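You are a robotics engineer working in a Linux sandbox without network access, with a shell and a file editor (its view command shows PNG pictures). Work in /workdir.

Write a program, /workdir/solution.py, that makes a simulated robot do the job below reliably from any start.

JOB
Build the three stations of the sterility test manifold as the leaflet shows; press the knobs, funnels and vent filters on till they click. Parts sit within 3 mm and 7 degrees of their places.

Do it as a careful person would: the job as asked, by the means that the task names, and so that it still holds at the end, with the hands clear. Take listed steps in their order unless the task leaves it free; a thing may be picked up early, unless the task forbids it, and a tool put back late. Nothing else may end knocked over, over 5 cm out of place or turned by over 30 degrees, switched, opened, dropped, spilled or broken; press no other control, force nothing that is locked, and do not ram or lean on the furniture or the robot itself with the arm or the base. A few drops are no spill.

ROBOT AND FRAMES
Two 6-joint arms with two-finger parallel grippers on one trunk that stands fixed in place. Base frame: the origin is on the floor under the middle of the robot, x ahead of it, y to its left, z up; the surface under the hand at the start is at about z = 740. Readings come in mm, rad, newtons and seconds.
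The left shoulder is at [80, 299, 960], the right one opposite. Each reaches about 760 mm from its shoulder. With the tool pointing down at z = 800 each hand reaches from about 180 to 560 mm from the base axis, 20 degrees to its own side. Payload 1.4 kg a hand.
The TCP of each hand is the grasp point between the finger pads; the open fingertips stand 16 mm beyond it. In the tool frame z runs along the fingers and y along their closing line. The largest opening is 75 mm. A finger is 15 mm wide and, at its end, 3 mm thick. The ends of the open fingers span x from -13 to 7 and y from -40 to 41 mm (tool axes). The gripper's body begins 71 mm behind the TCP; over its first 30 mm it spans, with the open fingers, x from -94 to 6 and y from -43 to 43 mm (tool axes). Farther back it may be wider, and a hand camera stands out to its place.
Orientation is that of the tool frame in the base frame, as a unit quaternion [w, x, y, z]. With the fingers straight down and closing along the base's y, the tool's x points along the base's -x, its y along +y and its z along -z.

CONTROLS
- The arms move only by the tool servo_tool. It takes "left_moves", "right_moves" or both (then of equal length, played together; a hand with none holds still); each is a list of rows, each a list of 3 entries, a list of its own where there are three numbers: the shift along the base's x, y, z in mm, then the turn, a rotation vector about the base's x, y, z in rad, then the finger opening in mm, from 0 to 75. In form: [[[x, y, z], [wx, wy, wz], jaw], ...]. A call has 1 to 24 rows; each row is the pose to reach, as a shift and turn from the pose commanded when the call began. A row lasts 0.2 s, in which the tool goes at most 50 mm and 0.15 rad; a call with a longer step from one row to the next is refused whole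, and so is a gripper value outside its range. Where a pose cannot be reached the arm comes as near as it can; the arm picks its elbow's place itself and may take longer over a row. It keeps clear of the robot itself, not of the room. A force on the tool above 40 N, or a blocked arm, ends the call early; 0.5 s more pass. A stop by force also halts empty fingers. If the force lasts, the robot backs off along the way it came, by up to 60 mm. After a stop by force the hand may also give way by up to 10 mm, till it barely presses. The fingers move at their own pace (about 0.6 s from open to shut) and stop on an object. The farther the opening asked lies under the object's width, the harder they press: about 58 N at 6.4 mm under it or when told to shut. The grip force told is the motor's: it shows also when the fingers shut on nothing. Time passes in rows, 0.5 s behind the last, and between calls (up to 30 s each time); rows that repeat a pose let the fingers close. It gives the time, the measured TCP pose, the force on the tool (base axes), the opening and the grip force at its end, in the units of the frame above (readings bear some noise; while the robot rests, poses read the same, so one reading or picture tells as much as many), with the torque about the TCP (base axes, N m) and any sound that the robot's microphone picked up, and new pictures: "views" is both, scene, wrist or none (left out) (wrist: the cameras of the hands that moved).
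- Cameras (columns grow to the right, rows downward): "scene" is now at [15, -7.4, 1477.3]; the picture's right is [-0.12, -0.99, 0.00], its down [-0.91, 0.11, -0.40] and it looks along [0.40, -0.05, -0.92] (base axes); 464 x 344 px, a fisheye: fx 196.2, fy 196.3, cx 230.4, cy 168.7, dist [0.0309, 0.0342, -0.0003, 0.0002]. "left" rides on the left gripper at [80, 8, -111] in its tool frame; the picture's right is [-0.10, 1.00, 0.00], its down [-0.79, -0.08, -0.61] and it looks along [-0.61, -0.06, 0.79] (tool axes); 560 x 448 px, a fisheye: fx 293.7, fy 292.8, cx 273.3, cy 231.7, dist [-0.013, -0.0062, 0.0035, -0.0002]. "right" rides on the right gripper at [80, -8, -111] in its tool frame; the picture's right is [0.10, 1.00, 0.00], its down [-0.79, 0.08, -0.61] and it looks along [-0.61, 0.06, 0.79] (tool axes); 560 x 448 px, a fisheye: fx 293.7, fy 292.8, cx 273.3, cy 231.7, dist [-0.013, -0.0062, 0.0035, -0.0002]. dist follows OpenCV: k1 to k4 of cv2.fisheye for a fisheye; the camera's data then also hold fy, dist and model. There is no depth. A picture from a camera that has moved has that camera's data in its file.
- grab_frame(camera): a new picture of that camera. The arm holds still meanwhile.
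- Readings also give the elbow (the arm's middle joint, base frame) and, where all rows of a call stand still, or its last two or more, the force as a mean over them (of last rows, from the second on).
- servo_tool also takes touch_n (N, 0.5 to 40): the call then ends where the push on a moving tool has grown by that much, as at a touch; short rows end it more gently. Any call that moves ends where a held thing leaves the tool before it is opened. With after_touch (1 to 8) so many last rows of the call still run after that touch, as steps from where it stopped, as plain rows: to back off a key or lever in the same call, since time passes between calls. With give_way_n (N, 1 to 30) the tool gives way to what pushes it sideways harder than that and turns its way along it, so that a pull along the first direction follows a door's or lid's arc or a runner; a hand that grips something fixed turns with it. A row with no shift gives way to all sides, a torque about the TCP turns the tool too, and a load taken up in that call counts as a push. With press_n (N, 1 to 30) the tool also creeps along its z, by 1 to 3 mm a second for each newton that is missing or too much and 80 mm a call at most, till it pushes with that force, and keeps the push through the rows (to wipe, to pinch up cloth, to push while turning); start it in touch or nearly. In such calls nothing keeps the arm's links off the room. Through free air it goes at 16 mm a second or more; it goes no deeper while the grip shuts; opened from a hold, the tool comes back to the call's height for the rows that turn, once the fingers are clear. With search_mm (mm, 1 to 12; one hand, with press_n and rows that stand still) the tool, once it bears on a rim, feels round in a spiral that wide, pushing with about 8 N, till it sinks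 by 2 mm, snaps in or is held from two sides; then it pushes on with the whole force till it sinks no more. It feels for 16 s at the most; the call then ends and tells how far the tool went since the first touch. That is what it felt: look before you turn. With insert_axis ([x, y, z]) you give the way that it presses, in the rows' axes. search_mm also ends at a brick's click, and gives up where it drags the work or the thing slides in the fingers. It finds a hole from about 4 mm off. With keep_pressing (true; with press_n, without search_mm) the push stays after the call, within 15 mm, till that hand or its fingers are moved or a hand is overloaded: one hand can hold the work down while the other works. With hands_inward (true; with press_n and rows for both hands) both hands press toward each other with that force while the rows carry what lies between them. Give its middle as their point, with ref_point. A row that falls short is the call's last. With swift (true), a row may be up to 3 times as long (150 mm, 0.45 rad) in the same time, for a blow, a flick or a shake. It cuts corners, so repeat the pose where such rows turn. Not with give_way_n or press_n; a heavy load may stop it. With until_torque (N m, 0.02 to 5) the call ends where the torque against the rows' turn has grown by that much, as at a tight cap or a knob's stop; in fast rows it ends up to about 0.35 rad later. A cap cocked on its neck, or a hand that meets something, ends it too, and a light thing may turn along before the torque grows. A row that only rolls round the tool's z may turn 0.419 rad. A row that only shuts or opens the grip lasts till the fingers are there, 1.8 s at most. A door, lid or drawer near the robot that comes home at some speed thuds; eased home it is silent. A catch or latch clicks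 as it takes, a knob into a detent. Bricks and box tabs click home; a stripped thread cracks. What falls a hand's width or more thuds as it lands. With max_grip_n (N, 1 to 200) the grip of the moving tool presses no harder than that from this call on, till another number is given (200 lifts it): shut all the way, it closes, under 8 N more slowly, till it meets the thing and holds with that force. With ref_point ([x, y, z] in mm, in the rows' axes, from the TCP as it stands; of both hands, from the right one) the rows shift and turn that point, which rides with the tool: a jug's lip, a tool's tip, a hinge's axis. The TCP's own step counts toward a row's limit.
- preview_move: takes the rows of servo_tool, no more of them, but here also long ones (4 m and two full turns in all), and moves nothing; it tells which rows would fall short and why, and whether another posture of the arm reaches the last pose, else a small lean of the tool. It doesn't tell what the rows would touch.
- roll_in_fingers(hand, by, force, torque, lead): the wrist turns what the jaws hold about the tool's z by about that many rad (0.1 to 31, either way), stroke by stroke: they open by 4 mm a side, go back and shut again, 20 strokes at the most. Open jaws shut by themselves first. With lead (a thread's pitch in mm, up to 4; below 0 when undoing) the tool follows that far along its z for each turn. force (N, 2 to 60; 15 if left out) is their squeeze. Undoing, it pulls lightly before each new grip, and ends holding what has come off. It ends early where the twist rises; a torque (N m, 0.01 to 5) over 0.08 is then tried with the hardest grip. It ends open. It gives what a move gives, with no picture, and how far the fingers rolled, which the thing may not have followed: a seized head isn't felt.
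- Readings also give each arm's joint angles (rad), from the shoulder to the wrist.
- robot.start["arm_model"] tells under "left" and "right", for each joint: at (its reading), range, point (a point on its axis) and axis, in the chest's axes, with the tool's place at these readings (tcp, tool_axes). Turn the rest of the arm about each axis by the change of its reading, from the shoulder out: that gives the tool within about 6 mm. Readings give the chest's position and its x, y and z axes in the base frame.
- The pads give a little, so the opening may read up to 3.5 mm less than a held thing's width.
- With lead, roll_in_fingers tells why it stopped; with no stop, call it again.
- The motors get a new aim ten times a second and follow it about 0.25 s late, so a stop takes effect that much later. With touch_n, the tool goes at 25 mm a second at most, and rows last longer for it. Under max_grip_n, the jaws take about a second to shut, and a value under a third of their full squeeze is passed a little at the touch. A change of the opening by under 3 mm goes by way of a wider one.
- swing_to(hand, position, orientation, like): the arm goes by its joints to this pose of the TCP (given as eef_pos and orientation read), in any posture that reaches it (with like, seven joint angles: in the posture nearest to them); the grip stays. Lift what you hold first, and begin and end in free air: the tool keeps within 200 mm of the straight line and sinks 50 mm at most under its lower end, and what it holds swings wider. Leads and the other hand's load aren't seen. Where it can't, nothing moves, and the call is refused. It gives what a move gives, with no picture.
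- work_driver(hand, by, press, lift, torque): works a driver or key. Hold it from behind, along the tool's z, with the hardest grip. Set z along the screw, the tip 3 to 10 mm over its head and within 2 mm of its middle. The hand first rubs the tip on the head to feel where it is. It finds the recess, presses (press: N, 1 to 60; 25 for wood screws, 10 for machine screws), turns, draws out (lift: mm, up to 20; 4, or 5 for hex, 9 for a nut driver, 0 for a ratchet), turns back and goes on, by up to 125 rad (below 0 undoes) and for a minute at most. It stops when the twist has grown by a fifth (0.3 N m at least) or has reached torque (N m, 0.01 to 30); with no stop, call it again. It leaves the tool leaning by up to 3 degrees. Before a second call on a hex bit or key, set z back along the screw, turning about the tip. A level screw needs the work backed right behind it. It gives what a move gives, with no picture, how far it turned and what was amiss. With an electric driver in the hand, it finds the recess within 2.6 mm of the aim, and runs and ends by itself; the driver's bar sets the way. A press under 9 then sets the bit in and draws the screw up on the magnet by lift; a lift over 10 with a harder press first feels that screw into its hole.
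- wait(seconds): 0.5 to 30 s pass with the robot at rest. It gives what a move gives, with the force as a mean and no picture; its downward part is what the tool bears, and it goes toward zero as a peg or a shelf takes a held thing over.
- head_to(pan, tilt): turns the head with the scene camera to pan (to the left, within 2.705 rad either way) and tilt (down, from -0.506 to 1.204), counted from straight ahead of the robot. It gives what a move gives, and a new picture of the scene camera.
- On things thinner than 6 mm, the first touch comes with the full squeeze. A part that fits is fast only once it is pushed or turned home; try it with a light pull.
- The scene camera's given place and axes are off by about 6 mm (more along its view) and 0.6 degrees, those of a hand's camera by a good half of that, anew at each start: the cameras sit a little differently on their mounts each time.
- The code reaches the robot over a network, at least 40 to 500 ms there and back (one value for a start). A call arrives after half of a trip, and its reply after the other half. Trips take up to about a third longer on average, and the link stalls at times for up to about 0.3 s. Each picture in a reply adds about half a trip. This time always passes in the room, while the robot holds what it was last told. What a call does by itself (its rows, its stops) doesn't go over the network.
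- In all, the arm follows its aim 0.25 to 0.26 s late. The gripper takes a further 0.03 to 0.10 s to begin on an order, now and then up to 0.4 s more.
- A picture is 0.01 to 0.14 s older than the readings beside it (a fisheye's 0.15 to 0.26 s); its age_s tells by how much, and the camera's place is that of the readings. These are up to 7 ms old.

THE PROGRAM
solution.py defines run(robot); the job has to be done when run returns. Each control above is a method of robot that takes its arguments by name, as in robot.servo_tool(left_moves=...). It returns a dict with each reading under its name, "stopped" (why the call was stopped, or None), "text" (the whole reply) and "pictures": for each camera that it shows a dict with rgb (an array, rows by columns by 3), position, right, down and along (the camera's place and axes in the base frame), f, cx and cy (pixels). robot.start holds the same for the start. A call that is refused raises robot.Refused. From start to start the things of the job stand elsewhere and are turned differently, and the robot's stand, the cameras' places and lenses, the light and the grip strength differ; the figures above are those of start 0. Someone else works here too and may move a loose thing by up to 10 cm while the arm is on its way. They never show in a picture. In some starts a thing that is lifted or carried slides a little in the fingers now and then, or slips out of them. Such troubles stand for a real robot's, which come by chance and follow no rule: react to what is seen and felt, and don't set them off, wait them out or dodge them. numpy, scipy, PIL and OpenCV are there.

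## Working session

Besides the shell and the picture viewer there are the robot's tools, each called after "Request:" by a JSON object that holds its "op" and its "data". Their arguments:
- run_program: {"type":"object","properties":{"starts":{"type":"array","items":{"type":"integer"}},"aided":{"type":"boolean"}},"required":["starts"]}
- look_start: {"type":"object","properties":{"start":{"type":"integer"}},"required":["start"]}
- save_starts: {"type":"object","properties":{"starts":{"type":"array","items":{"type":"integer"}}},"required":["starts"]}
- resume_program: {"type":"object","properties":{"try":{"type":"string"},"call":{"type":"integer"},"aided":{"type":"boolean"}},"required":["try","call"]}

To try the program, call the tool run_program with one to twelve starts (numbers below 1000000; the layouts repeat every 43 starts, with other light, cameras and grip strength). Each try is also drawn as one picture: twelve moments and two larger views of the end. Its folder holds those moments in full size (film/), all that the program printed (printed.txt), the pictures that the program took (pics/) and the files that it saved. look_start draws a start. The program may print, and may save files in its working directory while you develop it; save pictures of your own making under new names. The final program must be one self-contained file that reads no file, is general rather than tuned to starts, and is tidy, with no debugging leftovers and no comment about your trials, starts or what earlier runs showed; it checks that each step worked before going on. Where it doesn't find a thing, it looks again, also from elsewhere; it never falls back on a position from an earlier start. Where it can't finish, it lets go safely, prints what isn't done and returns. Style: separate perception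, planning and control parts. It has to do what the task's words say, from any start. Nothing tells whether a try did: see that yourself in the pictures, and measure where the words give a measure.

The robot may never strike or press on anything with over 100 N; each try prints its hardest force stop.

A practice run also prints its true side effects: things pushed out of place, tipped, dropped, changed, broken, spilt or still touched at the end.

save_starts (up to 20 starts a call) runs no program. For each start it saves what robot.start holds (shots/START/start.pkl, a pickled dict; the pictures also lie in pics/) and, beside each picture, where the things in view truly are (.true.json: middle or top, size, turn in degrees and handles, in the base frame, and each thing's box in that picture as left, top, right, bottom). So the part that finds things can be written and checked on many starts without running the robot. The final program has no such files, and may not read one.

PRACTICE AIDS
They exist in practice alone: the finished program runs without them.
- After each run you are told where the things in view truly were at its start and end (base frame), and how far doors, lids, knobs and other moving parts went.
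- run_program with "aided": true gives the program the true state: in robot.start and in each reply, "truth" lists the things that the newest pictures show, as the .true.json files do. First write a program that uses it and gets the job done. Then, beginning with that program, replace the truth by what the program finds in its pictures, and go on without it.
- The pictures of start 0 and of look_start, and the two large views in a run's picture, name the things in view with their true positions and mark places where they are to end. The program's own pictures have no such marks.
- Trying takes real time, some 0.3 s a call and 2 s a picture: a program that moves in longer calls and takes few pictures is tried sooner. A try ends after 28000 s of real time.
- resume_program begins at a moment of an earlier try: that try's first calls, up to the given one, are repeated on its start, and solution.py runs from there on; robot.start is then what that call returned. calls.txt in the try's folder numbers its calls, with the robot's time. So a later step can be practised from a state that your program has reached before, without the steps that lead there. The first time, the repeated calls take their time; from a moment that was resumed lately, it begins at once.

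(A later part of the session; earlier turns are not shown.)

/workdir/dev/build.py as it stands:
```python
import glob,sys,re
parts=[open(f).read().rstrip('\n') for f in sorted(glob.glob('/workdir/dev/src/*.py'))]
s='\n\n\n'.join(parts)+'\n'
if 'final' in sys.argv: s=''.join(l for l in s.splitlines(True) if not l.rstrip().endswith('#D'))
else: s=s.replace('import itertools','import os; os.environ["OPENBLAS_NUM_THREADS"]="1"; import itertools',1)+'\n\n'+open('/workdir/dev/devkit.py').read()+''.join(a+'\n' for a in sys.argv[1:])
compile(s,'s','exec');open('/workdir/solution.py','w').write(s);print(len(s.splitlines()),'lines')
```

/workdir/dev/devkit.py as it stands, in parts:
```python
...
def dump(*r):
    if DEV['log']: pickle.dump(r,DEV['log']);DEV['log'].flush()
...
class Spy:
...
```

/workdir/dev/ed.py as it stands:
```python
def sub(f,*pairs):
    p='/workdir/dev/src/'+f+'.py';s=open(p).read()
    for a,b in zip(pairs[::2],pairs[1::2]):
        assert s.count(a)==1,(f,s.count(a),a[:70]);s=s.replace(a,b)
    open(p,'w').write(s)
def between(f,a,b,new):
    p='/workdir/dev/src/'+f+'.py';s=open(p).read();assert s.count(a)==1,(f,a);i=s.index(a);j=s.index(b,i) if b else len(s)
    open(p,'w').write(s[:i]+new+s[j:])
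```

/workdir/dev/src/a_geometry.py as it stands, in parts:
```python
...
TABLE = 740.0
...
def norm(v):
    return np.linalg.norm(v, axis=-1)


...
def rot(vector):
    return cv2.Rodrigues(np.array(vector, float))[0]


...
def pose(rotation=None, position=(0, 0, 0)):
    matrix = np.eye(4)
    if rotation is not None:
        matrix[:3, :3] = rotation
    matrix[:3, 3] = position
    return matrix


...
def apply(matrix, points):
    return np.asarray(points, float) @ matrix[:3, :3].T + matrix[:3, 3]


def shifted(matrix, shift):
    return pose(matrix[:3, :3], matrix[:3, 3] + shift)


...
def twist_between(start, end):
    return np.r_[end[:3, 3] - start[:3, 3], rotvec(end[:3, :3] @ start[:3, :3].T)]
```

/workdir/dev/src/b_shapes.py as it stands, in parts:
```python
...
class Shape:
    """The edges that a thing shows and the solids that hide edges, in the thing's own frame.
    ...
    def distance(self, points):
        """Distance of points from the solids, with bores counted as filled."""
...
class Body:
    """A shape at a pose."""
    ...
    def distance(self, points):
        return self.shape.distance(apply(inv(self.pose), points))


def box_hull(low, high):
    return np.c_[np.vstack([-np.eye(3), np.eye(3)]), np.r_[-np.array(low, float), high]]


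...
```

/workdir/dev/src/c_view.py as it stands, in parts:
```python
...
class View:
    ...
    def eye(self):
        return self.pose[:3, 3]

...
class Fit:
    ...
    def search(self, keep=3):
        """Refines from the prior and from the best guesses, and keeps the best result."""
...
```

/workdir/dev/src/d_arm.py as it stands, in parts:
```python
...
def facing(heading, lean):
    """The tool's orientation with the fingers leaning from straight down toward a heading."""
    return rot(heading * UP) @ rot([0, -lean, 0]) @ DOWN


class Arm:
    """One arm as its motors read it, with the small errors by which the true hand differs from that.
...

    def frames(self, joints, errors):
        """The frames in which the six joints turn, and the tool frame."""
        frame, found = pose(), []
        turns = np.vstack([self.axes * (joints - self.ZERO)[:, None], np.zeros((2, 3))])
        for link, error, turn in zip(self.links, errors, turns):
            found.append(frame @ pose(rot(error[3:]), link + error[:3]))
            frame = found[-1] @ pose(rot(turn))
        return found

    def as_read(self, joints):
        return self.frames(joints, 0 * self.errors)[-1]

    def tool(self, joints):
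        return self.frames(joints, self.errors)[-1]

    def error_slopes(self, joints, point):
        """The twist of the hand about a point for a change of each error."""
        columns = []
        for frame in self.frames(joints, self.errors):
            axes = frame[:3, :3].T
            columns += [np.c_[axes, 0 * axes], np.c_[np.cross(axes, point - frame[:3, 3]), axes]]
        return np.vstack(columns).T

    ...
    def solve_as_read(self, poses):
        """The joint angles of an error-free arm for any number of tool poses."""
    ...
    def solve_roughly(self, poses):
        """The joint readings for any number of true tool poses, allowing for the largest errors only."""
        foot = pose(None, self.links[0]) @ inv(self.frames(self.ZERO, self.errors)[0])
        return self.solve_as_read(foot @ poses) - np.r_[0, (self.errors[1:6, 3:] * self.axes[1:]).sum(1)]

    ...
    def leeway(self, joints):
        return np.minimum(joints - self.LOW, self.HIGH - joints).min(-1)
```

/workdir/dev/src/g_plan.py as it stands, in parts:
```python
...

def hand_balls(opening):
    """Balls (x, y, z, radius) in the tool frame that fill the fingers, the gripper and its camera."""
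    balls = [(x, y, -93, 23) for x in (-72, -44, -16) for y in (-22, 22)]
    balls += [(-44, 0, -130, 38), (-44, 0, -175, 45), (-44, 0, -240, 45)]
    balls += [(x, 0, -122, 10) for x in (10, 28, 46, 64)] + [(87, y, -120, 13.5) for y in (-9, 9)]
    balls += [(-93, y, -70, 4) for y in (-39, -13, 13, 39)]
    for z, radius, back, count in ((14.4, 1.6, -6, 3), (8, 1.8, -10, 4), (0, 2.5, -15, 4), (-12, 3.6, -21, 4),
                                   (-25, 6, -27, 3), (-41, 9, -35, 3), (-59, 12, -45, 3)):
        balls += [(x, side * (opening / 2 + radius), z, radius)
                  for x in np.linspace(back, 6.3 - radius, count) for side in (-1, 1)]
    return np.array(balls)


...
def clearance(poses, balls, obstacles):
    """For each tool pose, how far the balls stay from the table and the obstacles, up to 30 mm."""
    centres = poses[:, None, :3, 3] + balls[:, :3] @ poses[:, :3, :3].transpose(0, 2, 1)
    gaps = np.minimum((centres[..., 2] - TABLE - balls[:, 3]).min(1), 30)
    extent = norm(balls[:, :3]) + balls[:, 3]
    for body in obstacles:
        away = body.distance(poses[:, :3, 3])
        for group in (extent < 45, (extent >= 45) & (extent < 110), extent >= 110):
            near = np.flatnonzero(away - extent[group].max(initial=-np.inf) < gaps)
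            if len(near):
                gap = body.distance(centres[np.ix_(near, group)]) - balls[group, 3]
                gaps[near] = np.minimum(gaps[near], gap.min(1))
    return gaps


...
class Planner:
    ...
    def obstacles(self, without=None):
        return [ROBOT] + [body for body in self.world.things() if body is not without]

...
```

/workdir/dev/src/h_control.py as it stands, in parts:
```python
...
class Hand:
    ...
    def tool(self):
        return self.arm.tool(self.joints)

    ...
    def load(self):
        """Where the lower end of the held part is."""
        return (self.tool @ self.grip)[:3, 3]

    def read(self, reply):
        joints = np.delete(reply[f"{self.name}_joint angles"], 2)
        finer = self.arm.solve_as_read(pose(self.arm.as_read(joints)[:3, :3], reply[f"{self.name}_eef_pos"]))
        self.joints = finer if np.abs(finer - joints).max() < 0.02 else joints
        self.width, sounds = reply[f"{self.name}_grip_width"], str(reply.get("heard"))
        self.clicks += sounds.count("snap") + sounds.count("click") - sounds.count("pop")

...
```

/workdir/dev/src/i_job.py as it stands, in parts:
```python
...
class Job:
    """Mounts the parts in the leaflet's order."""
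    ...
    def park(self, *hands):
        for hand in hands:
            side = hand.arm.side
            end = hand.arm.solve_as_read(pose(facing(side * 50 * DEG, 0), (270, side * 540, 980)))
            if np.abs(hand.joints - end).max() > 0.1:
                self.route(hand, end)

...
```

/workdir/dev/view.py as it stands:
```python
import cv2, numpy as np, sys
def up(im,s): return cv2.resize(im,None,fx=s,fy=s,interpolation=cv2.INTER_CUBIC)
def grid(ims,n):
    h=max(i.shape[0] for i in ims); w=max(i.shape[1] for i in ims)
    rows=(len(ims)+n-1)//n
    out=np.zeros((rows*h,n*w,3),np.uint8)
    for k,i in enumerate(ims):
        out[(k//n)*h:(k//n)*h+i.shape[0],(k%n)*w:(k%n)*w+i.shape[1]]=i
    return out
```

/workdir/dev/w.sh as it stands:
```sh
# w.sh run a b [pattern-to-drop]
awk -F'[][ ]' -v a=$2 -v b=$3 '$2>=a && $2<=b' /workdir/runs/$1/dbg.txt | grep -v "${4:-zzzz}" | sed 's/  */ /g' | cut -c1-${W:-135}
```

View /workdir/v/a.png

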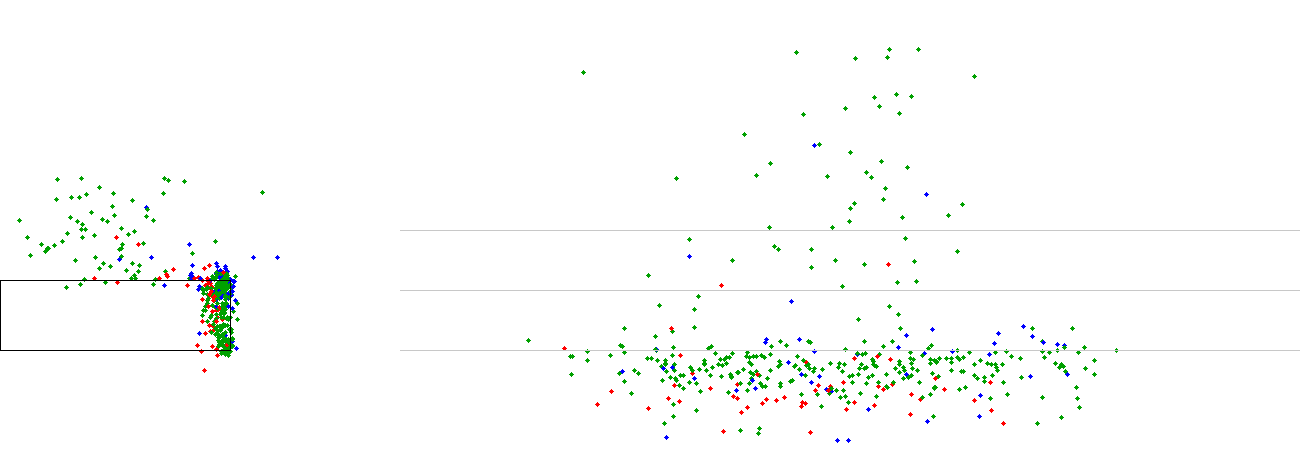

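```bash
cd /workdir/dev; cat > probe.txt <<'EOF'
def run(robot):
    job=Job(Spy(robot));job.hands['left'].jaw=30;job.park(*job.hands.values());rng=np.random.default_rng(2);out=[];t0=time.time();B=hand_balls(60)
    beam=Body(Shape(hulls=[box_hull((-400,-600,800),(175,600,865))]),pose())
    while time.time()-t0<900 and len(out)<1600:
        hand=job.hands['left' if len(out)%2==0 else 'right'];arm=hand.arm
        T=pose(rot(np.r_[rng.normal(size=2)*0.4+(0,.25),0])@facing(rng.uniform(-3.14,3.14),0),(420,rng.uniform(-600,600),750+abs(rng.normal())*70))
        Ts=np.array([shifted(T,(-x,0,0)) for x in range(0,290,3)]);Cn=Ts[:,None,:3,3]+B[:,:3]@T[:3,:3].T;g=(beam.distance(Cn)-B[:,3]).min(1)
        if g.min()>0: continue
        Ts=np.array([shifted(Ts[(g<0).argmax()],(x,0,0)) for x in np.linspace(30,-30,21)]);J=arm.solve_as_read(Ts)
        if arm.leeway(J).min()<0.03: continue
        start=arm.as_read(hand.aim);far=shifted(Ts[0],(60,0,30));Ts=[arm.as_read(arm.solve_as_read(far)*k+hand.aim*(1-k)) for k in (.33,.66)]+[far]+list(Ts)
        for t in Ts[:2]: t[0,3]=max(t[0,3],330)
        jaw=float(rng.choice([30,75]));rows=[[t[:3].tolist(),t[3:].tolist(),jaw] for t in (twist_between(start,q) for q in Ts)]
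        try: r=robot.preview_move(**{hand.name+'_moves':rows})['text']
        except robot.Refused as e: r=str(e)
        out.append((hand.name,jaw,Ts,r))
    pickle.dump(out,open('probe.pkl','wb'));print(len(out))
EOF
python3 build.py "$(cat probe.txt)"
```

```text
1774 lines
```

Request:
{"op": "run_program", "data": {"starts": [3], "aided": true}}

```text
start 3: the program ran to its end; ended at 300 s after 1602 calls; force stops 0; side effects: none; picture: runs/018_start3/film.png
truly, at the start (base frame, mm): filter manifold middle [397.0, -51.0, 766.0], turned -81.0 degrees; filter base middle [215.0, 410.0, 758.0], turned 123.0 degrees; membrane disc middle [188.0, 293.0, 747.0], turned -49.0 degrees; funnel lid middle [279.0, -372.0, 758.0], turned 62.0 degrees; filter base middle [401.0, 222.0, 764.0], turned -16.0 degrees; membrane disc middle [273.0, 90.0, 747.0], turned 95.0 degrees; funnel lid middle [360.0, -330.0, 758.0], turned -90.0 degrees; filter base middle [431.0, 400.0, 758.0], turned -118.0 degrees; membrane disc middle [195.0, -26.0, 747.0], turned -137.0 degrees; funnel lid middle [323.0, -532.0, 752.0], turned 131.0 degrees; valve knob middle [259.0, 276.0, 761.0], turned 41.0 degrees; filter funnel middle [267.0, -144.0, 774.0], turned -177.0 degrees; vent filter middle [263.0, 6.0, 752.0], turned -19.0 degrees; valve knob middle [195.0, 199.0, 755.0], turned -71.0 degrees; filter funnel middle [500.0, -325.0, 778.0], turned -113.0 degrees; vent filter middle [463.0, -495.0, 752.0], turned 60.0 degrees
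truly, at the end (base frame, mm): filter manifold middle [397.0, -51.0, 766.0], turned -81.0 degrees; filter base middle [215.0, 410.0, 758.0], turned 123.0 degrees; membrane disc middle [188.0, 293.0, 747.0], turned -49.0 degrees; funnel lid middle [279.0, -372.0, 758.0], turned 62.0 degrees; filter base middle [401.0, 222.0, 764.0], turned -16.0 degrees; membrane disc middle [273.0, 90.0, 747.0], turned 95.0 degrees; funnel lid middle [360.0, -330.0, 758.0], turned -90.0 degrees; filter base middle [431.0, 400.0, 758.0], turned -118.0 degrees; membrane disc middle [195.0, -26.0, 747.0], turned -137.0 degrees; funnel lid middle [323.0, -532.0, 752.0], turned 131.0 degrees; valve knob middle [259.0, 276.0, 761.0], turned 41.0 degrees; filter funnel middle [267.0, -144.0, 774.0], turned -177.0 degrees; vent filter middle [263.0, 6.0, 752.0], turned -19.0 degrees; valve knob middle [195.0, 199.0, 755.0], turned -71.0 degrees; filter funnel middle [500.0, -325.0, 778.0], turned -113.0 degrees; vent filter middle [463.0, -495.0, 752.0], turned 60.0 degrees
1600
```

```bash
cd /workdir/dev; python3 build.py; cat > r4.py <<'EOF'
exec(open('lib.py').read())
import re,collections
o=pickle.load(open(glob.glob('../runs/018*/probe.pkl')[0],'rb'));T=[];K=[];C=collections.Counter();FREE=[]
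for n,jaw,Ts,t in o:
    m=re.search(r'\(row (\d+): ([^;]*); short by ([\d.]+) mm and ([\d.]+)',t)
    C[(m.group(2)[:30],int(m.group(1))>4) if m else t[:60]]+=1
    if m and int(m.group(1))>4 and 'body' in m.group(2): T.append(shifted(Ts[int(m.group(1))-1],(1.5,0,0)));K.append((n=='left',jaw))
    if not m and 'in reach' in t: FREE.append(Ts[-1])
T=np.array(T);K=np.array(K);FREE=np.array(FREE)
def gap(T,B,xf,zt,zb):
    Cn=T[:,None,:3,3]+B[:,:3]@T[:,:3,:3].transpose(0,2,1)
    dx=Cn[...,0]-xf;dz=np.maximum(Cn[...,2]-zt,zb-Cn[...,2]);return np.where((dx>0)&(dz>0),np.hypot(dx,dz),np.maximum(dx,dz))-B[:,3]
if __name__=='__main__':
  print(C);print('free |y|',np.percentile(np.abs(FREE[:,1,3]),[0,10,25,50,75]))
  for left in (0,1):
    for jaw in (30,75):
      S=T[(K[:,0]==left)&(K[:,1]==jaw)&(np.abs(T[:,1,3])<300)];R=[]
      for op in (30,55,75):
        B=hand_balls(op)
        for xf in (150,165):
          for zt in range(840,880,5):
            for zb in range(790,830,5):
              g=gap(S,B,xf,zt,zb).min(1);m=np.median(g);R.append((np.abs(g-m).mean(),op,xf,zt,zb,m))
      print(left,jaw,len(S),np.array(min(R)))
  B=hand_balls(75);g=gap(T,B,*min(R)[2:5]);k=g.argmin(1);im=np.full((300,1300,3),255,np.uint8)
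  for t,i,x in zip(T,k,g.min(1)):
    c=(0,0,255) if B[i,0]>60 else (0,160,0) if B[i,2]>-65 else (255,0,0)
    cv2.circle(im,(int(650+apply(t,B[i,:3])[1]),int(180-4*x)),2,c,-1)
  for y in (-20,0,20): cv2.line(im,(0,180-4*y),(1300,180-4*y),(200,200,200))
  cv2.imwrite('../v/a.png',im)
EOF
rm ../v/a.png; python3 r4.py
```

```text
1757 lines
Counter({("the arm would meet the robot's", True): 973, 'every row is in reach': 269, ('joint 4 at its end (1 is at th', False): 212, ('joint 6 at its end (1 is at th', False): 111, ("the arm can't take that pose f", False): 20, ('joint 4, 6 at its end (1 is at', False): 7, ('the arm is stretched', False): 5, ("the arm would meet the robot's", False): 3})
free |y| [  5.9  230.2  442.94 500.19 542.  ]
0 30 182 [  2.64  75.   165.   865.   790.    -2.33]
0 75 166 [  2.92  75.   165.   860.   795.    -1.11]
1 30 176 [  2.8  30.  150.  850.  800.   14. ]
1 75 172 [  2.73  30.   165.   870.   790.    -2.67]
```

View /workdir/v/a.png

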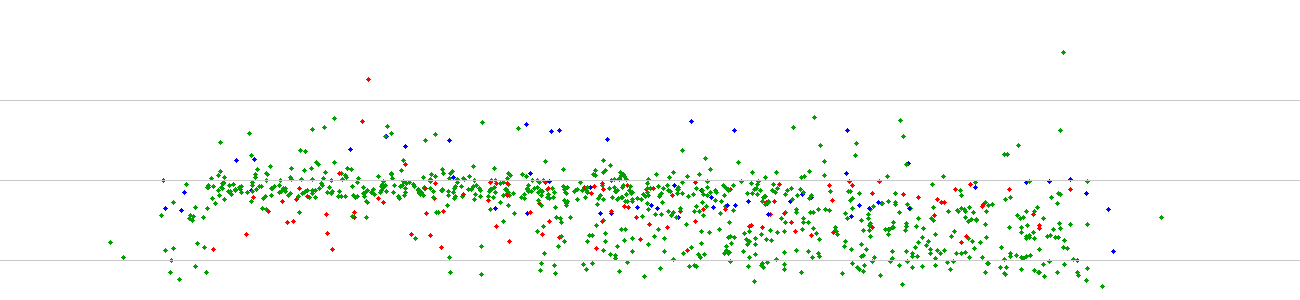

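```bash
cd /workdir/dev; cat > r5.py <<'EOF'
__name__='x';exec(open('r4.py').read())
keep=np.abs(T[:,1,3])<370;T=T[keep];K=K[keep];L=K[:,0]==1
def G(box,extra=np.zeros((0,4))):
    return np.where(L[:,None],gap(T,np.vstack([hand_balls(30),extra]),*box),gap(T,np.vstack([hand_balls(75),extra]),*box))
R=[]
for xf in (140,145,150,155,160):
  for zt in range(845,875,5):
    for zb in range(790,820,5):
      g=G((xf,zt,zb)).min(1);m=np.median(g);R.append((np.minimum(np.abs(g-m),4).mean(),xf,zt,zb,m))
R.sort();print(np.array(R[:4]));box=R[0][1:4];m=R[0][4];g=G(box).min(1)-m;print(np.percentile(g,[0,2,10,25,50,75,90,95,98,100]))
P=np.array([(x,y,z,0) for x in range(-120,125,5) for y in range(-70,71,5) for z in range(-170,10,5)],float)
GP=np.hstack([gap(T,p,*box).astype(np.float32) for p in np.array_split(P,40)])-m
for it in range(7):
    e=np.abs(np.minimum(GP,g[:,None].astype(np.float32)));k=(e**1.5).mean(0).argmin();n=(GP[:,k]<g).sum();g=np.minimum(g,GP[:,k]);print(P[k,:3],n,np.percentile(g,[0,2,10,50,90,95,98,100]))
for i in np.flatnonzero(g>5): print(round(g[i],1),L[i],T[i][:3,3].round(),T[i][:3,0],T[i][:3,2])
B=hand_balls(75);k=G(box).argmin(1)
for i in set(k[g<-4]): print('fat',B[i],(k==i).sum(),np.median(g[k==i]).round(1))
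EOF
python3 r5.py | sed 's/  */ /g'
```

```text
[[ 1.99 160. 855. 795. 3.65]
 [ 1.99 155. 855. 795. 8.22]
 [ 2. 150. 850. 800. 14. ]
 [ 2. 160. 860. 795. 3.26]]
[-18.76 -10.21 -3.12 -1.47 -0. 2.12 5.41 11.14 14.85 36.33]
[-95. -35. -50.] 20 [-18.76 -10.21 -3.15 -0.05 4.29 8.94 14.85 36.33]
[-95. 60. -65.] 34 [-20.89 -10.96 -3.34 -0.13 3.83 6.42 12.63 36.33]
[ 75. 15. -95.] 24 [-20.89 -10.96 -3.37 -0.2 3.65 5.68 12.25 28.88]
[ 5. 35. -40.] 42 [-20.89 -10.96 -3.37 -0.3 3.6 5.68 12.25 28.88]
[-80. -10. -30.] 6 [-20.89 -10.96 -3.37 -0.32 3.45 5.14 12.25 28.88]
[ 5. -35. -40.] 39 [-20.89 -10.96 -3.37 -0.38 3.22 4.98 12.25 26.84]
[-95. 35. -45.] 7 [-20.89 -10.96 -3.39 -0.41 3.16 4.75 12.19 26.84]
13.8 True [196. 265. 787.] [-0.96 0.29 -0.02] [ 0.08 0.2 -0.98]
6.1 False [226. 11. 794.] [ 0.13 -0.99 0.07] [-0.17 -0.09 -0.98]
16.1 False [ 212. -334. 793.] [-0.95 0.28 -0.14] [ 0.11 -0.12 -0.99]
5.6 False [236. 64. 783.] [ 0.15 -0.97 -0.21] [-0.02 0.21 -0.98]
19.2 True [224. 348. 831.] [-0.64 -0.69 -0.34] [ 0.36 0.13 -0.92]
6.6 False [ 248. -163. 825.] [ 0.29 -0.95 -0.1 ] [ 0.24 0.18 -0.96]
5.2 False [ 238. -281. 759.] [0.13 0.96 0.23] [ 0.05 0.22 -0.97]
15.8 False [206. 360. 816.] [-0.95 0.19 0.25] [ 0.05 0.87 -0.48]
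6.3 False [ 266. -364. 753.] [ 0.35 0.94 -0.01] [ 0.3 -0.12 -0.95]
15.0 False [ 248. -303. 805.] [0.32 0.94 0.11] [-0.06 0.13 -0.99]
14.7 True [194. 287. 849.] [-0.89 0.39 0.23] [-0.16 0.19 -0.97]
16.7 False [ 196. -346. 822.] [-0.96 -0.09 0.25] [-0.2 -0.39 -0.9 ]
14.9 False [ 200. -164. 849.] [-0.92 -0.34 -0.19] [ 0.02 0.45 -0.89]
8.5 False [236. 93. 809.] [ 0.45 -0.88 -0.16] [-0.07 0.14 -0.99]
11.8 False [ 184. -221. 879.] [-0.84 -0.54 0.07] [-0.16 0.11 -0.98]
14.5 False [ 196. -274. 788.] [-0.98 0.2 -0.03] [ 0.04 0.04 -1. ]
6.4 False [ 220. -280. 823.] [ 0.31 -0.86 0.42] [-0.41 -0.51 -0.76]
6.5 False [ 284. -366. 787.] [0.67 0.73 0.13] [ 0.29 -0.09 -0.95]
5.0 False [254. 153. 781.] [ 0.41 -0.87 -0.28] [-0.02 0.29 -0.96]
8.4 True [184. 289. 803.] [-0.94 -0.34 0.04] [-0.1 0.14 -0.99]
6.2 False [ 224. -194. 759.] [0.16 0.96 0.22] [-0.22 0.25 -0.94]
8.8 True [190. 330. 867.] [-0.31 -0.94 0.12] [ 0.3 -0.22 -0.93]
12.2 True [166. 167. 881.] [-0.6 0.61 -0.52] [-0.04 -0.67 -0.74]
9.0 False [ 256. -211. 802.] [0.26 0.88 0.4 ] [ 0.23 0.35 -0.91]
12.2 False [202. 327. 796.] [-0.95 0.3 0.13] [ 0.07 0.58 -0.81]
5.2 True [184. 300. 873.] [ 0.03 -1. -0.06] [ 0.17 0.07 -0.98]
14.1 False [ 172. -137. 857.] [-0.95 -0.25 -0.2 ] [-0.07 0.77 -0.63]
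14.3 False [ 260. -349. 850.] [0.3 0.66 0.69] [ 0.19 0.67 -0.72]
8.4 False [ 226. -318. 797.] [0.43 0.9 0.03] [-0.32 0.19 -0.93]
7.3 False [ 232. -364. 786.] [0.25 0.97 0.02] [-0.15 0.06 -0.99]
12.3 False [ 232. -224. 780.] [0.26 0.96 0.09] [-0.23 0.15 -0.96]
21.7 True [202. 352. 829.] [-0.91 -0.4 0.1 ] [-0.02 -0.21 -0.98]
5.7 False [ 250. -308. 784.] [ 0.19 0.97 -0.14] [ 0.22 -0.18 -0.96]
25.3 False [ 214. -332. 808.] [-0.99 -0.1 -0.04] [ 0.08 -0.43 -0.9 ]
8.6 False [ 238. -293. 795.] [0.18 0.94 0.28] [-0.04 0.29 -0.96]
7.0 False [232. 39. 755.] [ 0.47 -0.64 -0.61] [-0.37 0.48 -0.79]
26.8 True [220. 292. 837.] [-0.83 0.35 -0.43] [ 0.42 -0.12 -0.9 ]
25.9 True [232. 304. 832.] [-0.64 -0.76 0.12] [ 0.31 -0.4 -0.86]
8.4 True [190. 312. 788.] [-0.95 0.28 0.16] [ 0.04 0.58 -0.81]
fat [-72. -22. -93. 23.] 12 -4.3
fat [-72. 22. -93. 23.] 3 -11.2
fat [ -5.7 49.5 -59. 12. ] 68 1.9
fat [-16. -22. -93. 23.] 12 -2.6
fat [ -44. 0. -175. 45.] 1 -10.8
fat [ 87. -9. -120. 13.5] 57 -3.3
fat [ 87. 9. -120. 13.5] 44 -2.4
fat [-93. -39. -70. 4.] 36 -2.5
fat [-93. 39. -70. 4.] 20 -2.0
fat [ -2.7 46.5 -41. 9. ] 41 0.0
```

```bash
cd /workdir/dev; cat > r6.py <<'EOF'
__name__='x';exec(open('r4.py').read())
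D=np.load('/tmp/selfcol.npy');A=[Arm('right'),Arm('left')];T1=np.array([A[int(d[6])].as_read(d[:6]) for d in D])
L=K[:,0]==1;OP=np.where(L,30,75)
def RB(r=55,x=60,top=1000,mast=35,yb=440): return Body(Shape(tubes=[(0,0,800,1600,mast,0),(x,300,800,top,r,0),(x,-300,800,top,r,0)]),pose()),yb
def dist(Cn,rb):
    d=np.stack([Cn[...,0]-150,np.abs(Cn[...,1])-rb[1],np.abs(Cn[...,2]-825)-25],-1);return np.minimum(rb[0].distance(Cn),norm(d.clip(0))+d.max(-1).clip(None,0))
def cen(T,B): return T[:,None,:3,3]+B[...,:3]@T[:,:3,:3].transpose(0,2,1)
BB=np.array([hand_balls(o) for o in OP]);Cn=cen(T,BB);f=lambda **k:(dist(Cn,RB(**k))-BB[...,3]).min(1)-14
best=dict(r=55,x=60,top=1000,mast=35,yb=440)
for _ in range(2):
  for n,vs in dict(r=range(30,80,3),x=range(40,90,5),top=range(880,1060,10),mast=range(10,80,5),yb=range(400,480,10)).items():
    best[n]=min(vs,key=lambda v:np.abs(f(**{**best,n:v})).mean())
g=f(**best);print(best,np.percentile(g,[0,2,10,50,90,95,98,100]));rb=RB(**best)
P=np.array([(x,y,z,w) for x in range(-100,105,5) for y in range(0,61,5) for z in range(-135,0,5) for w in (0,.5) if not w or (y<30 and x<15 and z>-80)],float)
GP=np.hstack([np.min([dist(cen(T,(p[None,:,:3]+OP[:,None,None]*p[None,:,3:]*[0,1,0])*[1,s,1]),rb) for s in (-1,1)],0) for p in np.array_split(P,40)])-14
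for it in range(5):
    e=np.abs(np.minimum(GP,g[:,None]));k=(e**1.5).mean(0).argmin();n=(GP[:,k]<g).sum();g=np.minimum(g,GP[:,k]);print(P[k],n,np.percentile(g,[0,2,10,50,90,95,98,100]))
for i in np.flatnonzero(g>7): print(round(g[i],1),L[i],T[i][:3,3].round(),T[i][:3,0],T[i][:3,2])
B=hand_balls(75);g1=(dist(cen(T1,B),rb)-B[:,3]).min(1)-14;print(np.percentile(g1,[0,2,10,50,80,90,95,98,100]))
for i in np.flatnonzero(g1>30)[:14]: print(round(g1[i]),D[i],T1[i][:3,3].round())
EOF
python3 r6.py | sed 's/  */ /g'
```

```text
{'r': 30, 'x': 55, 'top': 1010, 'mast': 10, 'yb': 430} [-19.11 -9.58 -3.34 -0.09 4.45 8.34 13.37 26.76]
[-85. 25. -55. 0.5] 71 [-19.11 -9.58 -3.34 -0.24 3.4 4.56 7.59 26.76]
[ 5. 20. -45. 0.5] 144 [-19.11 -9.58 -3.34 -0.42 2.62 4.4 7.59 26.76]
[-60. 15. -35. 0.5] 20 [-19.11 -9.58 -3.34 -0.44 2.31 3.66 6.12 26.76]
[-95. 20. -65. 0.5] 9 [-19.11 -9.58 -3.34 -0.44 2.24 3.59 5.48 26.76]
[ 0. 25. -60. 0.5] 64 [-19.11 -9.58 -3.34 -0.49 2.05 3.24 5.48 26.76]
9.3 True [224. 348. 831.] [-0.64 -0.69 -0.34] [ 0.36 0.13 -0.92]
9.8 False [206. 360. 816.] [-0.95 0.19 0.25] [ 0.05 0.87 -0.48]
14.3 True [194. 287. 849.] [-0.89 0.39 0.23] [-0.16 0.19 -0.97]
16.6 False [ 196. -346. 822.] [-0.96 -0.09 0.25] [-0.2 -0.39 -0.9 ]
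14.6 False [ 200. -164. 849.] [-0.92 -0.34 -0.19] [ 0.02 0.45 -0.89]
26.8 True [226. 380. 855.] [-0.85 -0.5 -0.17] [ 0.11 0.14 -0.98]
8.1 False [ 184. -221. 879.] [-0.84 -0.54 0.07] [-0.16 0.11 -0.98]
8.3 True [184. 289. 803.] [-0.94 -0.34 0.04] [-0.1 0.14 -0.99]
9.7 True [190. 330. 867.] [-0.31 -0.94 0.12] [ 0.3 -0.22 -0.93]
15.4 False [ 232. -399. 854.] [-0.55 0.8 -0.25] [ 0.43 0.02 -0.9 ]
8.0 False [ 248. -329. 813.] [0.8 0.56 0.21] [-0.19 0.57 -0.8 ]
8.0 True [194. 272. 874.] [0.55 0.65 0.53] [ 0.02 0.62 -0.79]
24.1 True [202. 352. 829.] [-0.91 -0.4 0.1 ] [-0.02 -0.21 -0.98]
7.6 False [ 200. -351. 767.] [-0.96 0.3 -0.01] [-0. -0.05 -1. ]
21.4 True [232. 304. 832.] [-0.64 -0.76 0.12] [ 0.31 -0.4 -0.86]
7.5 False [ 148. -397. 877.] [-0.18 -0.95 0.24] [-0.32 -0.18 -0.93]
[-41.26 -33.08 -15.29 1.98 5.28 8.75 15.77 21.74 61.39]
40 [ 1.44 -0.41 2.28 1.37 1.19 -0.77 0. ] [ 42. -185. 952.]
41 [ 1.04 0.94 1.32 0.68 0.95 -1.12 1. ] [ 252. -156. 778.]
61 [ 0.88 0.82 1.6 0.65 0.78 -1.35 0. ] [263. 84. 774.]
38 [ 0.48 -0.83 2.62 0.91 0.89 -1.63 0. ] [ 184. -156. 933.]
```

```bash
cd /workdir/dev; cat > /tmp/e54.py <<'EOF'
from ed import *
sub('d_arm','''        return self.frames(joints, 0 * self.errors)[-1]
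''','''        """The tool poses of an error-free arm for any number of joint readings."""
        frame = pose()
        for link, axis, angle in zip(self.links, self.axes, np.moveaxis(joints - self.ZERO, -1, 0)[..., None, None]):
            cross = np.pad(np.cross(np.eye(3), axis), (0, 1))
            frame = frame @ (pose(None, link) + np.sin(angle) * cross + (1 - np.cos(angle)) * cross @ cross)
        return frame @ pose(None, self.links[6])
''','def frames(self, joints, errors):','def frames(self, joints):','zip(self.links, errors, turns)','zip(self.links, self.errors, turns)',
'return self.frames(joints, self.errors)[-1]','return self.frames(joints)[-1]','in self.frames(joints, self.errors):','in self.frames(joints):','self.frames(self.ZERO, self.errors)','self.frames(self.ZERO)')
between('g_plan','ROBOT = ','def hand_balls','''# The mast, the shoulders and the beam that bears them, with the distance that the robot keeps from itself.
ROBOT = Body(Shape(tubes=[(0, 0, 0, 1600, 70, 0), (60, 300, 800, 1020, 76, 0), (60, -300, 800, 1020, 76, 0)],
                   hulls=[[*box_hull((-400, -465, 783), (167, 465, 867)), (0.707, 0, 0.707, 724), (0.707, 0, -0.707, -442.5)]]),
             pose())
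TABLETOP = Body(Shape(hulls=[[(0, 0, 1, TABLE)]]), pose())


''')
sub('g_plan','''    balls += [(-93, y, -70, 4) for y in (-39, -13, 13, 39)]
''','''    balls += [(-93, y, -70, 4) for y in (-39, -13, 13, 39)]
    balls += [(x, side * (opening / 2 + 16), z, 8) for x, z in ((-85, -61), (-64, -61), (-1, -61), (-1, -49)) for side in (-1, 1)]
''','from the table and the obstacles','from the obstacles','np.minimum((centres[..., 2] - TABLE - balls[:, 3]).min(1), 30)','np.full(len(poses), 30.0)',
'return [ROBOT] + [body','return [TABLETOP] + [body')
EOF
PYTHONPATH=. python3 /tmp/e54.py; cat > r7.py <<'EOF'
__name__='x';exec(open('r4.py').read())
a=Arm('left');j=np.array([.3,.5,1.4,.3,1.2,.4]);print(np.abs(a.as_read(j)-a.tool(j)).max(),a.as_read(np.array([[j,j]])).shape)
L=K[:,0]==1;g=np.where(L,clearance(T,hand_balls(30),[ROBOT]),clearance(T,hand_balls(75),[ROBOT]));print(np.percentile(g,[0,2,10,50,90,95,98,99,100]))
o=pickle.load(open(glob.glob('../runs/017*/probe.pkl')[0],'rb'));im=np.full((330,900,3),255,np.uint8)
for n,js,r in o:
    a=Arm(n);m=re.search(r'\(row (\d+): ([^;]*); short by ([\d.]+) mm and ([\d.]+)',r['text']);c=(200,200,200);j=js[-1]
    if m and 'body' in m.group(2):
        k=int(m.group(1));g=clearance(a.as_read(np.array(js[max(k-2,0):k])),hand_balls(75),[ROBOT]).min()
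        if g>3: c=(0,0,255);j=js[k-1];print(k,j,round(g),m.group(3),m.group(4)) if k>3 else 0
    if m and ('joint' in m.group(2) or 'posture' in m.group(2)): c=(255,100,0) if 'joint 6' in m.group(2) else (0,180,0)
    cv2.circle(im,(int(220+100*j[5]),int(10+100*j[4])),2,c,-1);cv2.circle(im,(int(670+100*j[3]),int(10+100*j[2])),2,c,-1)
cv2.imwrite('../v/a.png',im)
EOF
rm ../v/a.png; python3 r7.py | sed 's/  */ /g' | head -30
```

```text
1.1102230246251565e-16 (1, 2, 4, 4)
[-45.16 -27.66 -11.91 -4.36 -1.66 -0.64 0.73 1.58 5.74]
23 [ 1.52 -0.41 2.28 1.37 1.19 -0.77] 12 8.0 5.498
16 [ 0.96 0.55 1.73 1.4 1.11 -1.45] 6 12.0 3.595
16 [ 0.96 0.82 1.6 0.65 0.78 -1.35] 24 26.0 4.573
11 [ 0.56 -0.83 2.62 0.91 0.89 -1.63] 17 13.0 5.219
8 [ 0.32 0.41 2.39 0.79 1.14 -1.98] 4 5.0 0.017
10 [0.48 0.23 2.41 1.22 0.97 0.32] 4 14.0 0.105
4 [ 0. -0.48 2.4 1.18 1.49 0.1 ] 8 15.0 0.035
```

View /workdir/v/a.png

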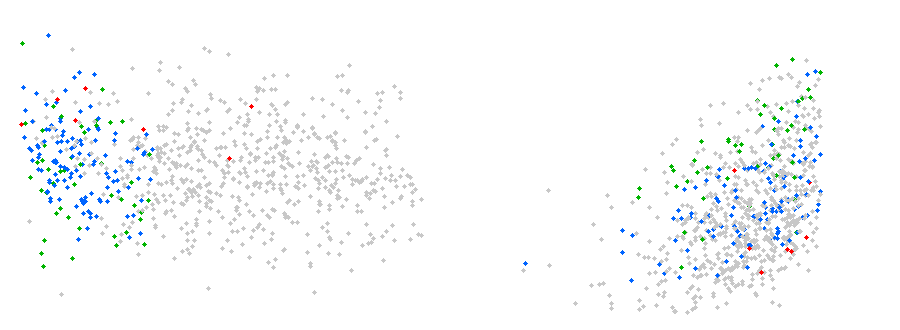

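```bash
cd /workdir/dev; grep -n "SETBACK\|AIM" ../runs/016_start6/dbg.txt | head -12 | cut -c1-120;  grep "SETBACK" ../runs/016_start{8,21,22}/dbg.txt | cut -c13-120; sh w.sh 016_start6 85 96 "overview"
```

```text
80:[60 149s] SETBACK things have moved round the valve knob
135:[92 259s] SETBACK things have moved round the valve knob
183:[124 370s] SETBACK the right arm stopped: out of reach
186:[129 377s] SETBACK the right arm stopped: out of reach
187:[135 391s]   AIM FOUND [  0.95   1.6   12.26 -10.71   7.46   5.28]
333:[225 616s] SETBACK things have moved round the valve knob
447:[283 808s] SETBACK the right arm stopped: out of reach
450:[286 811s] SETBACK the right arm stopped: out of reach
452:[291 820s]   AIM FOUND [ 0.66  9.29 -7.77  5.66 -0.9  -1.94]
457:[293 821s] SETBACK things have moved round the valve knob
573:[352 1017s] SETBACK things have moved round the valve knob
685:[410 1209s] SETBACK things have moved round the valve knob
start8/dbg.txt:[298 546s] SETBACK the fingers do not get round the filter funnel
start8/dbg.txt:[304 557s] SETBACK the fingers do not get round the filter funnel
start8/dbg.txt:[306 559s] SETBACK things have moved round the filter funnel
start8/dbg.txt:[441 868s] SETBACK the filter funnel does not go into its seat
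start8/dbg.txt:[486 931s] SETBACK the filter funnel does not go into its seat
start8/dbg.txt:[582 1096s] SETBACK the fingers do not get round the funnel lid
start8/dbg.txt:[588 1107s] SETBACK the fingers do not get round the funnel lid
start21/dbg.txt:[339 563s] SETBACK things have moved round the filter funnel
start22/dbg.txt:[33 108s] SETBACK things have moved round the valve knob
[90 224s] register manifold pic 83 score 0.57 n 875 surprise 2.6 [ 4.94 3.48 0.31 0.05 -0.3 0.85]
[90 224s] register left board pic 83 score 0.59 n 438 surprise 0.4 [ 2.65 1.28 0.09 -0.02 0.08 0.58]
[90 224s] register right board pic 83 score 0.71 n 65 surprise 0.6 [ 4.13 3.73 0. -0. -0.01 0.34]
[90 224s] register manifold pic 69 score 0.63 n 860 surprise 3.8 [ 0.84 -0.65 0.94 0.04 -0.23 -0.37]
[90 224s] register left board pic 69 score 0.61 n 265 surprise 1.9 [ 0.35 0.15 -0.74 -0.12 0.02 0.15]
[90 224s] register manifold pic 85 score 0.64 n 678 surprise 1.2 [ 0.41 0.92 0.29 -0.19 -0.13 0.04]
[90 224s] register right board pic 85 score 0.50 n 212 surprise 0.7 [-0.54 0.01 -0.31 0.05 -0.01 0.19]
[90 224s] register right board pic 79 score 0.61 n 355 surprise 3.3 [ 0.51 0.15 -0.09 0.14 -0.22 -0.33]
[90 224s] register manifold pic 81 score 0.53 n 664 surprise 2.5 [ 1.76 -1.1 0.41 -0.13 0.08 0.12]
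[90 224s] register right board pic 81 score 0.63 n 335 surprise 3.2 [ 0.64 -0.65 -0.44 0. -0.11 -0.01]
[90 224s] register manifold pic 71 score 0.63 n 496 surprise 1.1 [ 0.76 -0.86 -0.12 0.05 -0.21 -0.12]
[90 224s] register left board pic 71 score 0.54 n 518 surprise 0.6 [-0.09 0.99 0.11 -0.02 0.04 0.11]
[90 224s] register manifold pic 67 score 0.50 n 463 surprise 2.4 [ 1.47 -0.59 0.34 -0.08 0.03 0.2 ]
[90 224s] register left board pic 67 score 0.62 n 465 surprise 1.2 [-0.06 0.45 -0.37 0.01 -0.12 -0.05]
[90 224s] register manifold pic 90 score 0.59 n 184 surprise 1.2 [-1.28 0.05 -0.4 0.06 0.16 -0.11]
[90 224s] register right board pic 90 score 0.73 n 81 surprise 0.3 [-0.37 -0.35 0.22 0.01 0.03 -0.07]
[90 224s] register left board pic 65 score 0.55 n 568 surprise 1.7 [-1.16 0.03 0.08 -0.23 0.06 0.19]
[90 224s] register left board pic 74 score 0.57 n 165 surprise 0.2 [ 0.37 0.01 -0.15 -0.01 0.04 -0.08]
[90 224s] register left board pic 76 score 0.55 n 267 surprise 1.7 [-0.88 1.04 -0.43 0.08 0.05 0. ]
[90 224s] register right board pic 88 score 0.60 n 176 surprise 0.9 [ 0.7 0.67 -0.48 0.02 -0.06 0.17]
[90 224s] register manifold pic 83 score 0.57 n 875 surprise 1.7 [-1.05 0.19 0.47 0.04 -0.19 0.13]
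[90 224s] register left board pic 83 score 0.59 n 438 surprise 1.5 [-0.97 -0.25 0.17 -0.05 0.11 -0.18]
[90 224s] register right board pic 83 score 0.69 n 65 surprise 0.1 [-0.03 0.26 -0.03 0. -0. 0. ]
[90 224s] register manifold pic 69 score 0.62 n 860 surprise 3.2 [-0.8 -0.51 1.08 0.11 -0.09 -0.25]
[90 224s] register left board pic 69 score 0.61 n 265 surprise 1.7 [ 0.09 0.06 -0.78 -0.12 0.03 0.04]
[90 224s] register manifold pic 85 score 0.64 n 678 surprise 0.7 [-0.05 0.56 0.3 -0.16 -0.08 -0.01]
[90 224s] register right board pic 85 score 0.50 n 212 surprise 1.3 [-0.74 0.33 -0.47 0.07 0. 0.07]
[90 224s] register right board pic 79 score 0.61 n 355 surprise 2.2 [-0.08 0.19 0.05 0.11 -0.19 -0.27]
[90 224s] register manifold pic 81 score 0.53 n 664 surprise 1.7 [ 1.42 -0.89 0.43 -0.1 0.08 0.1 ]
[90 224s] register right board pic 81 score 0.63 n 335 surprise 2.6 [ 0.55 -0.5 -0.44 0. -0.11 -0.01]
[90 224s] register manifold pic 71 score 0.63 n 496 surprise 0.8 [ 0.54 -0.83 -0.08 0.05 -0.16 -0.1 ]
[90 224s] register left board pic 71 score 0.54 n 518 surprise 0.4 [-0.01 0.57 0.11 -0. 0.07 0.08]
[90 224s] register manifold pic 67 score 0.50 n 463 surprise 1.8 [ 1.24 -0.44 0.25 -0.05 0.05 0.18]
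[90 224s] register left board pic 67 score 0.62 n 465 surprise 1.2 [-0.02 0.47 -0.28 0.02 -0.12 -0.06]
[90 224s] register manifold pic 90 score 0.59 n 184 surprise 1.2 [-1.21 -0.02 -0.43 0.04 0.15 -0.11]
[90 224s] register right board pic 90 score 0.73 n 81 surprise 0.3 [-0.34 -0.34 0.27 0. 0.03 -0.06]
[90 224s] register left board pic 65 score 0.55 n 568 surprise 1.3 [-0.73 -0.3 0.11 -0.2 0.04 0.17]
[90 224s] register left board pic 74 score 0.57 n 165 surprise 0.2 [ 0.45 -0.04 -0.02 -0.02 0.05 -0.07]
[90 224s] register left board pic 76 score 0.55 n 267 surprise 1.2 [-0.71 0.84 -0.4 0.07 0.04 0.02]
[90 224s] register right board pic 88 score 0.60 n 176 surprise 0.7 [ 0.6 0.63 -0.35 0.02 -0.05 0.15]
[90 224s] found filter base ['[462. 261. 770.] t2 s0.60 e10.8', '[507. 356. 764.] t1 s0.60 e10.4', '[383. 384. 762.] t46 s0.56 e9.0']
[90 224s] found membrane disc ['[490. 123. 752.] t17 s0.58 e8.0', '[282. -22. 747.] t1 s0.59 e7.8', '[259. 366. 750.] t13 s0.57 e7.5']
[90 224s] found vent filter ['[ 265. -164. 753.] t2 s0.54 e6.2', '[ 182. -147. 753.] t3 s0.56 e6.1', '[ 199. -392. 754.] t5 s0.43 e3.2'
[90 224s] found filter funnel ['[ 270. -380. 780.] t0 s0.63 e10.8', '[ 194. -288. 774.] t1 s0.63 e8.9', '[ 207. -467. 774.] t1 s0.65 e7
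[90 224s] found funnel lid ['[ 405. -372. 759.] t1 s0.65 e10.9', '[ 414. -506. 752.] t1 s0.56 e8.1', '[ 315. -249. 759.] t2 s0.58 e8.0'
[90 224s] found valve knob ['[193. 151. 762.] t1 s0.62 e6.2', '[195. 72. 763.] t1 s0.62 e6.2']
[90 224s] ===== fetch valve knob 1.4 right [195.23 72.01 740.21] [1.16 0.8 1.52 0.81 1.56 0.74]
[92 259s] register manifold pic 92 score 0.61 n 461 surprise 0.8 [ 1.04 0.52 0.28 -0.11 0.12 -0.01]
[92 259s] register left board pic 92 score 0.70 n 188 surprise 1.4 [ 0.34 0.52 0.02 0.08 -0.02 -0.22]
[92 259s] refit valve knob pic 92 score 0.25 like 1.00 n 173 tilt 1.1 [193.23 150.88 739.79] [ 0.35 -0.47 0.07 -1.52 -0.89 0.02]
[92 259s] found valve knob []
[92 259s] refit valve knob pic 92 score 0.26 like 1.00 n 172 tilt 7.5 [191.86 71.06 741.14] [-3.37 -0.95 0.93 -1.58 6.62 -0.11]
[92 259s] found valve knob []
[92 259s] SETBACK things have moved round the valve knob
```

```bash
cd /workdir/dev; cat sh.py; rm ../v/a.png; python3 sh.py 016_start6:92; sh w.sh 016_start8 290 306 "overview\|board"; sh w.sh 016_start21 336 339 "overview\|board"; sh w.sh 016_start22 31 33 "overview\|board"
```

```text
exec(open('lib.py').read())
# usage: sh.py [c] run:pic ... ; draws all fits of those pictures
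ims=[];crop='c' in sys.argv
for a in sys.argv[1:]:
    if ':' not in a: continue
    run,ns=a.split(':');L=readlog(run)
    for n in map(int,ns.split(',')):
        R=[r[1] for r in L if r[0]=='fit' and r[1]['pic']==n and r[1]['who']!='fit_camera']
        if not R: ims.append(label(load_view(run,n).rgb[::-1,::-1,::-1].copy(),n));continue
        v,B,O=restore(run,R[-1]);v.screens=v.screens[:1];allB=[b for r in R[::-1] for b in restore(run,r)[1]]
        if crop: ims+=[label(draw(v,allB,6,crop=1,size=300,gamma=.7),f'{n} {R[-1]["score"]:.2f}')]
        else: ims.append(label(draw(v,allB,2,size=560),n))
cv2.imwrite('../v/a.png',grid(ims,4 if crop else 3 if len(ims)>4 else 2))
[292 533s] register manifold pic 292 score 0.49 n 1041 surprise 2.5 [ 0.06 -0.81 -0.03 0.13 0.12 0.27]
[292 533s] refit filter base pic 292 score 0.42 like 0.00 n 198 tilt 0.2 [293.43 28.98 771.91] [-0. 0.13 -0.09 -0.08 -0.16 0. ]
[292 533s] refit filter funnel pic 292 score 0.51 like 1.00 n 299 tilt 0.3 [294.28 28.95 798.27] [ 0.93 -0.07 -2.34 -0.1 0.39 -0. ]
[292 533s] CHECK filter funnel home True clicked 1
[292 533s] ===== fetch filter funnel 0.8 right [ 216.53 -390.9 743.01] [-0.51 0.01 2.59 0.47 1.47 -0.84]
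[294 540s] refit filter funnel pic 294 score 0.42 like 1.00 n 329 tilt 0.4 [ 197.13 -297.22 737.96] [ 0.17 1.33 -1.96 0.04 -0.28 0. ]
[294 540s] refit filter funnel pic 294 score 0.55 like 1.00 n 271 tilt 10.3 [ 220.08 -390.9 742.32] [ 3.55 0. -0.69 -0.47 -4.3 -0.34]
[294 540s] replan filter funnel 1.2 right [ 220.08 -390.9 742.32] [-0.54 -0.05 2.65 0.4 1.44 -0.86]
[297 544s] refit filter funnel pic 297 score 0.27 like 1.00 n 319 tilt 9.8 [ 220.74 -391.73 741.28] [ 0.66 -0.83 -1.04 -1.27 0.17 -0.21
[298 546s] SETBACK the fingers do not get round the filter funnel
[298 546s] ===== fetch filter funnel 1.1 right [ 220.74 -391.73 741.28] [-0.52 -0.05 2.66 0.39 1.46 -0.84]
[300 548s] refit filter funnel pic 300 score 0.32 like 1.00 n 329 tilt 0.7 [ 197.91 -296.7 738.24] [ 0.78 0.52 0.28 0.21 -0.33 0. ]
[300 548s] found filter funnel ['[ 169. -391. 771.] t90 s0.45 e3.4', '[ 155. -458. 768.] t90 s0.48 e3.4', '[ 246. -334. 774.] t90 s0.44
[300 548s] refit filter funnel pic 300 score 0.63 like 1.00 n 233 tilt 8.2 [ 217.65 -390.62 743.11] [-3.09 1.1 1.83 1.4 2.14 0.32]
[300 548s] replan filter funnel 2.5 right [ 217.65 -390.62 743.11] [-0.55 -0. 2.6 0.44 1.45 -0.73]
[303 555s] refit filter funnel pic 303 score 0.33 like 1.00 n 223 tilt 8.2 [ 216.34 -390.61 743.47] [-1.32 0.01 0.36 0.24 0.13 0.04]
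[304 557s] SETBACK the fingers do not get round the filter funnel
[304 557s] ===== fetch filter funnel 2.8 right [ 216.34 -390.61 743.47] [-0.63 -0.1 2.69 0.37 1.36 -0.8 ]
[306 559s] refit filter funnel pic 306 score 0.34 like 1.00 n 227 tilt 8.3 [ 217.18 -390.43 742.81] [ 0.85 0.18 -0.66 0.05 -0.1 -0. ]
[306 559s] found filter funnel ['[322. -41. 827.] t7 s0.45 e2.0']
[306 559s] refit filter funnel pic 306 score 0.25 like 1.00 n 192 tilt 90.6 [ 181.14 -361.6 775.09] [12.58 -4.83 4.5 0.66 0. 0.35]
[306 559s] found filter funnel ['[322. -41. 827.] t7 s0.45 e2.0']
[306 559s] SETBACK things have moved round the filter funnel
[337 555s] register manifold pic 337 score 0.09 n 316 surprise 1.3 [-1.43 0.31 -0.55 -0.04 -0.02 0.05]
[337 555s] refit filter funnel pic 337 score 0.27 like 1.00 n 300 tilt 29.0 [ 588.61 -127.94 754.2 ] [ 1.71 9.02 7.88 2.55 16.18 -0.81]
[337 555s] found filter funnel ['[ 603. -131. 788.] t35 s0.40 e2.9', '[601. -6. 765.] t96 s0.43 e2.8', '[537. 17. 766.] t94 s0.47 e2.3'
[337 555s] replan filter funnel 12.5 right [ 583.73 -131.78 760.78] [0.29 1.05 1. 0.61 1.61 0.17]
[339 563s] register manifold pic 339 score 0.10 n 174 surprise 0.5 [-0.79 -0.66 -0.18 -0.05 0.04 -0.01]
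[339 563s] refit filter funnel pic 339 score 0.35 like 1.00 n 245 tilt 25.7 [ 613.35 -127.84 758.78] [29.62 3.94 -2. 1.59 -9.71 -0.85]
[339 563s] found filter funnel []
[339 563s] SETBACK things have moved round the filter funnel
[33 108s] register manifold pic 33 score 0.55 n 735 surprise 5.5 [ 0.77 0.75 -0.5 0.12 0.35 0.34]
[33 108s] refit membrane disc pic 33 score 0.59 like 1.00 n 204 tilt 1.1 [551.54 271.62 745.46] [ 1.38 -0.17 -1.66 0.12 -1.75 -0.01]
[33 108s] refit valve knob pic 33 score 0.06 like 0.00 n 172 tilt 4.5 [541.06 212.19 749.08] [ 9.4 7.02 2.9 -0.16 -0.87 -0.03]
[33 108s] found valve knob ['[497. -57. 782.] t73 s0.55 e2.3', '[489. -30. 794.] t7 s0.45 e2.1']
[33 108s] SETBACK things have moved round the valve knob
```

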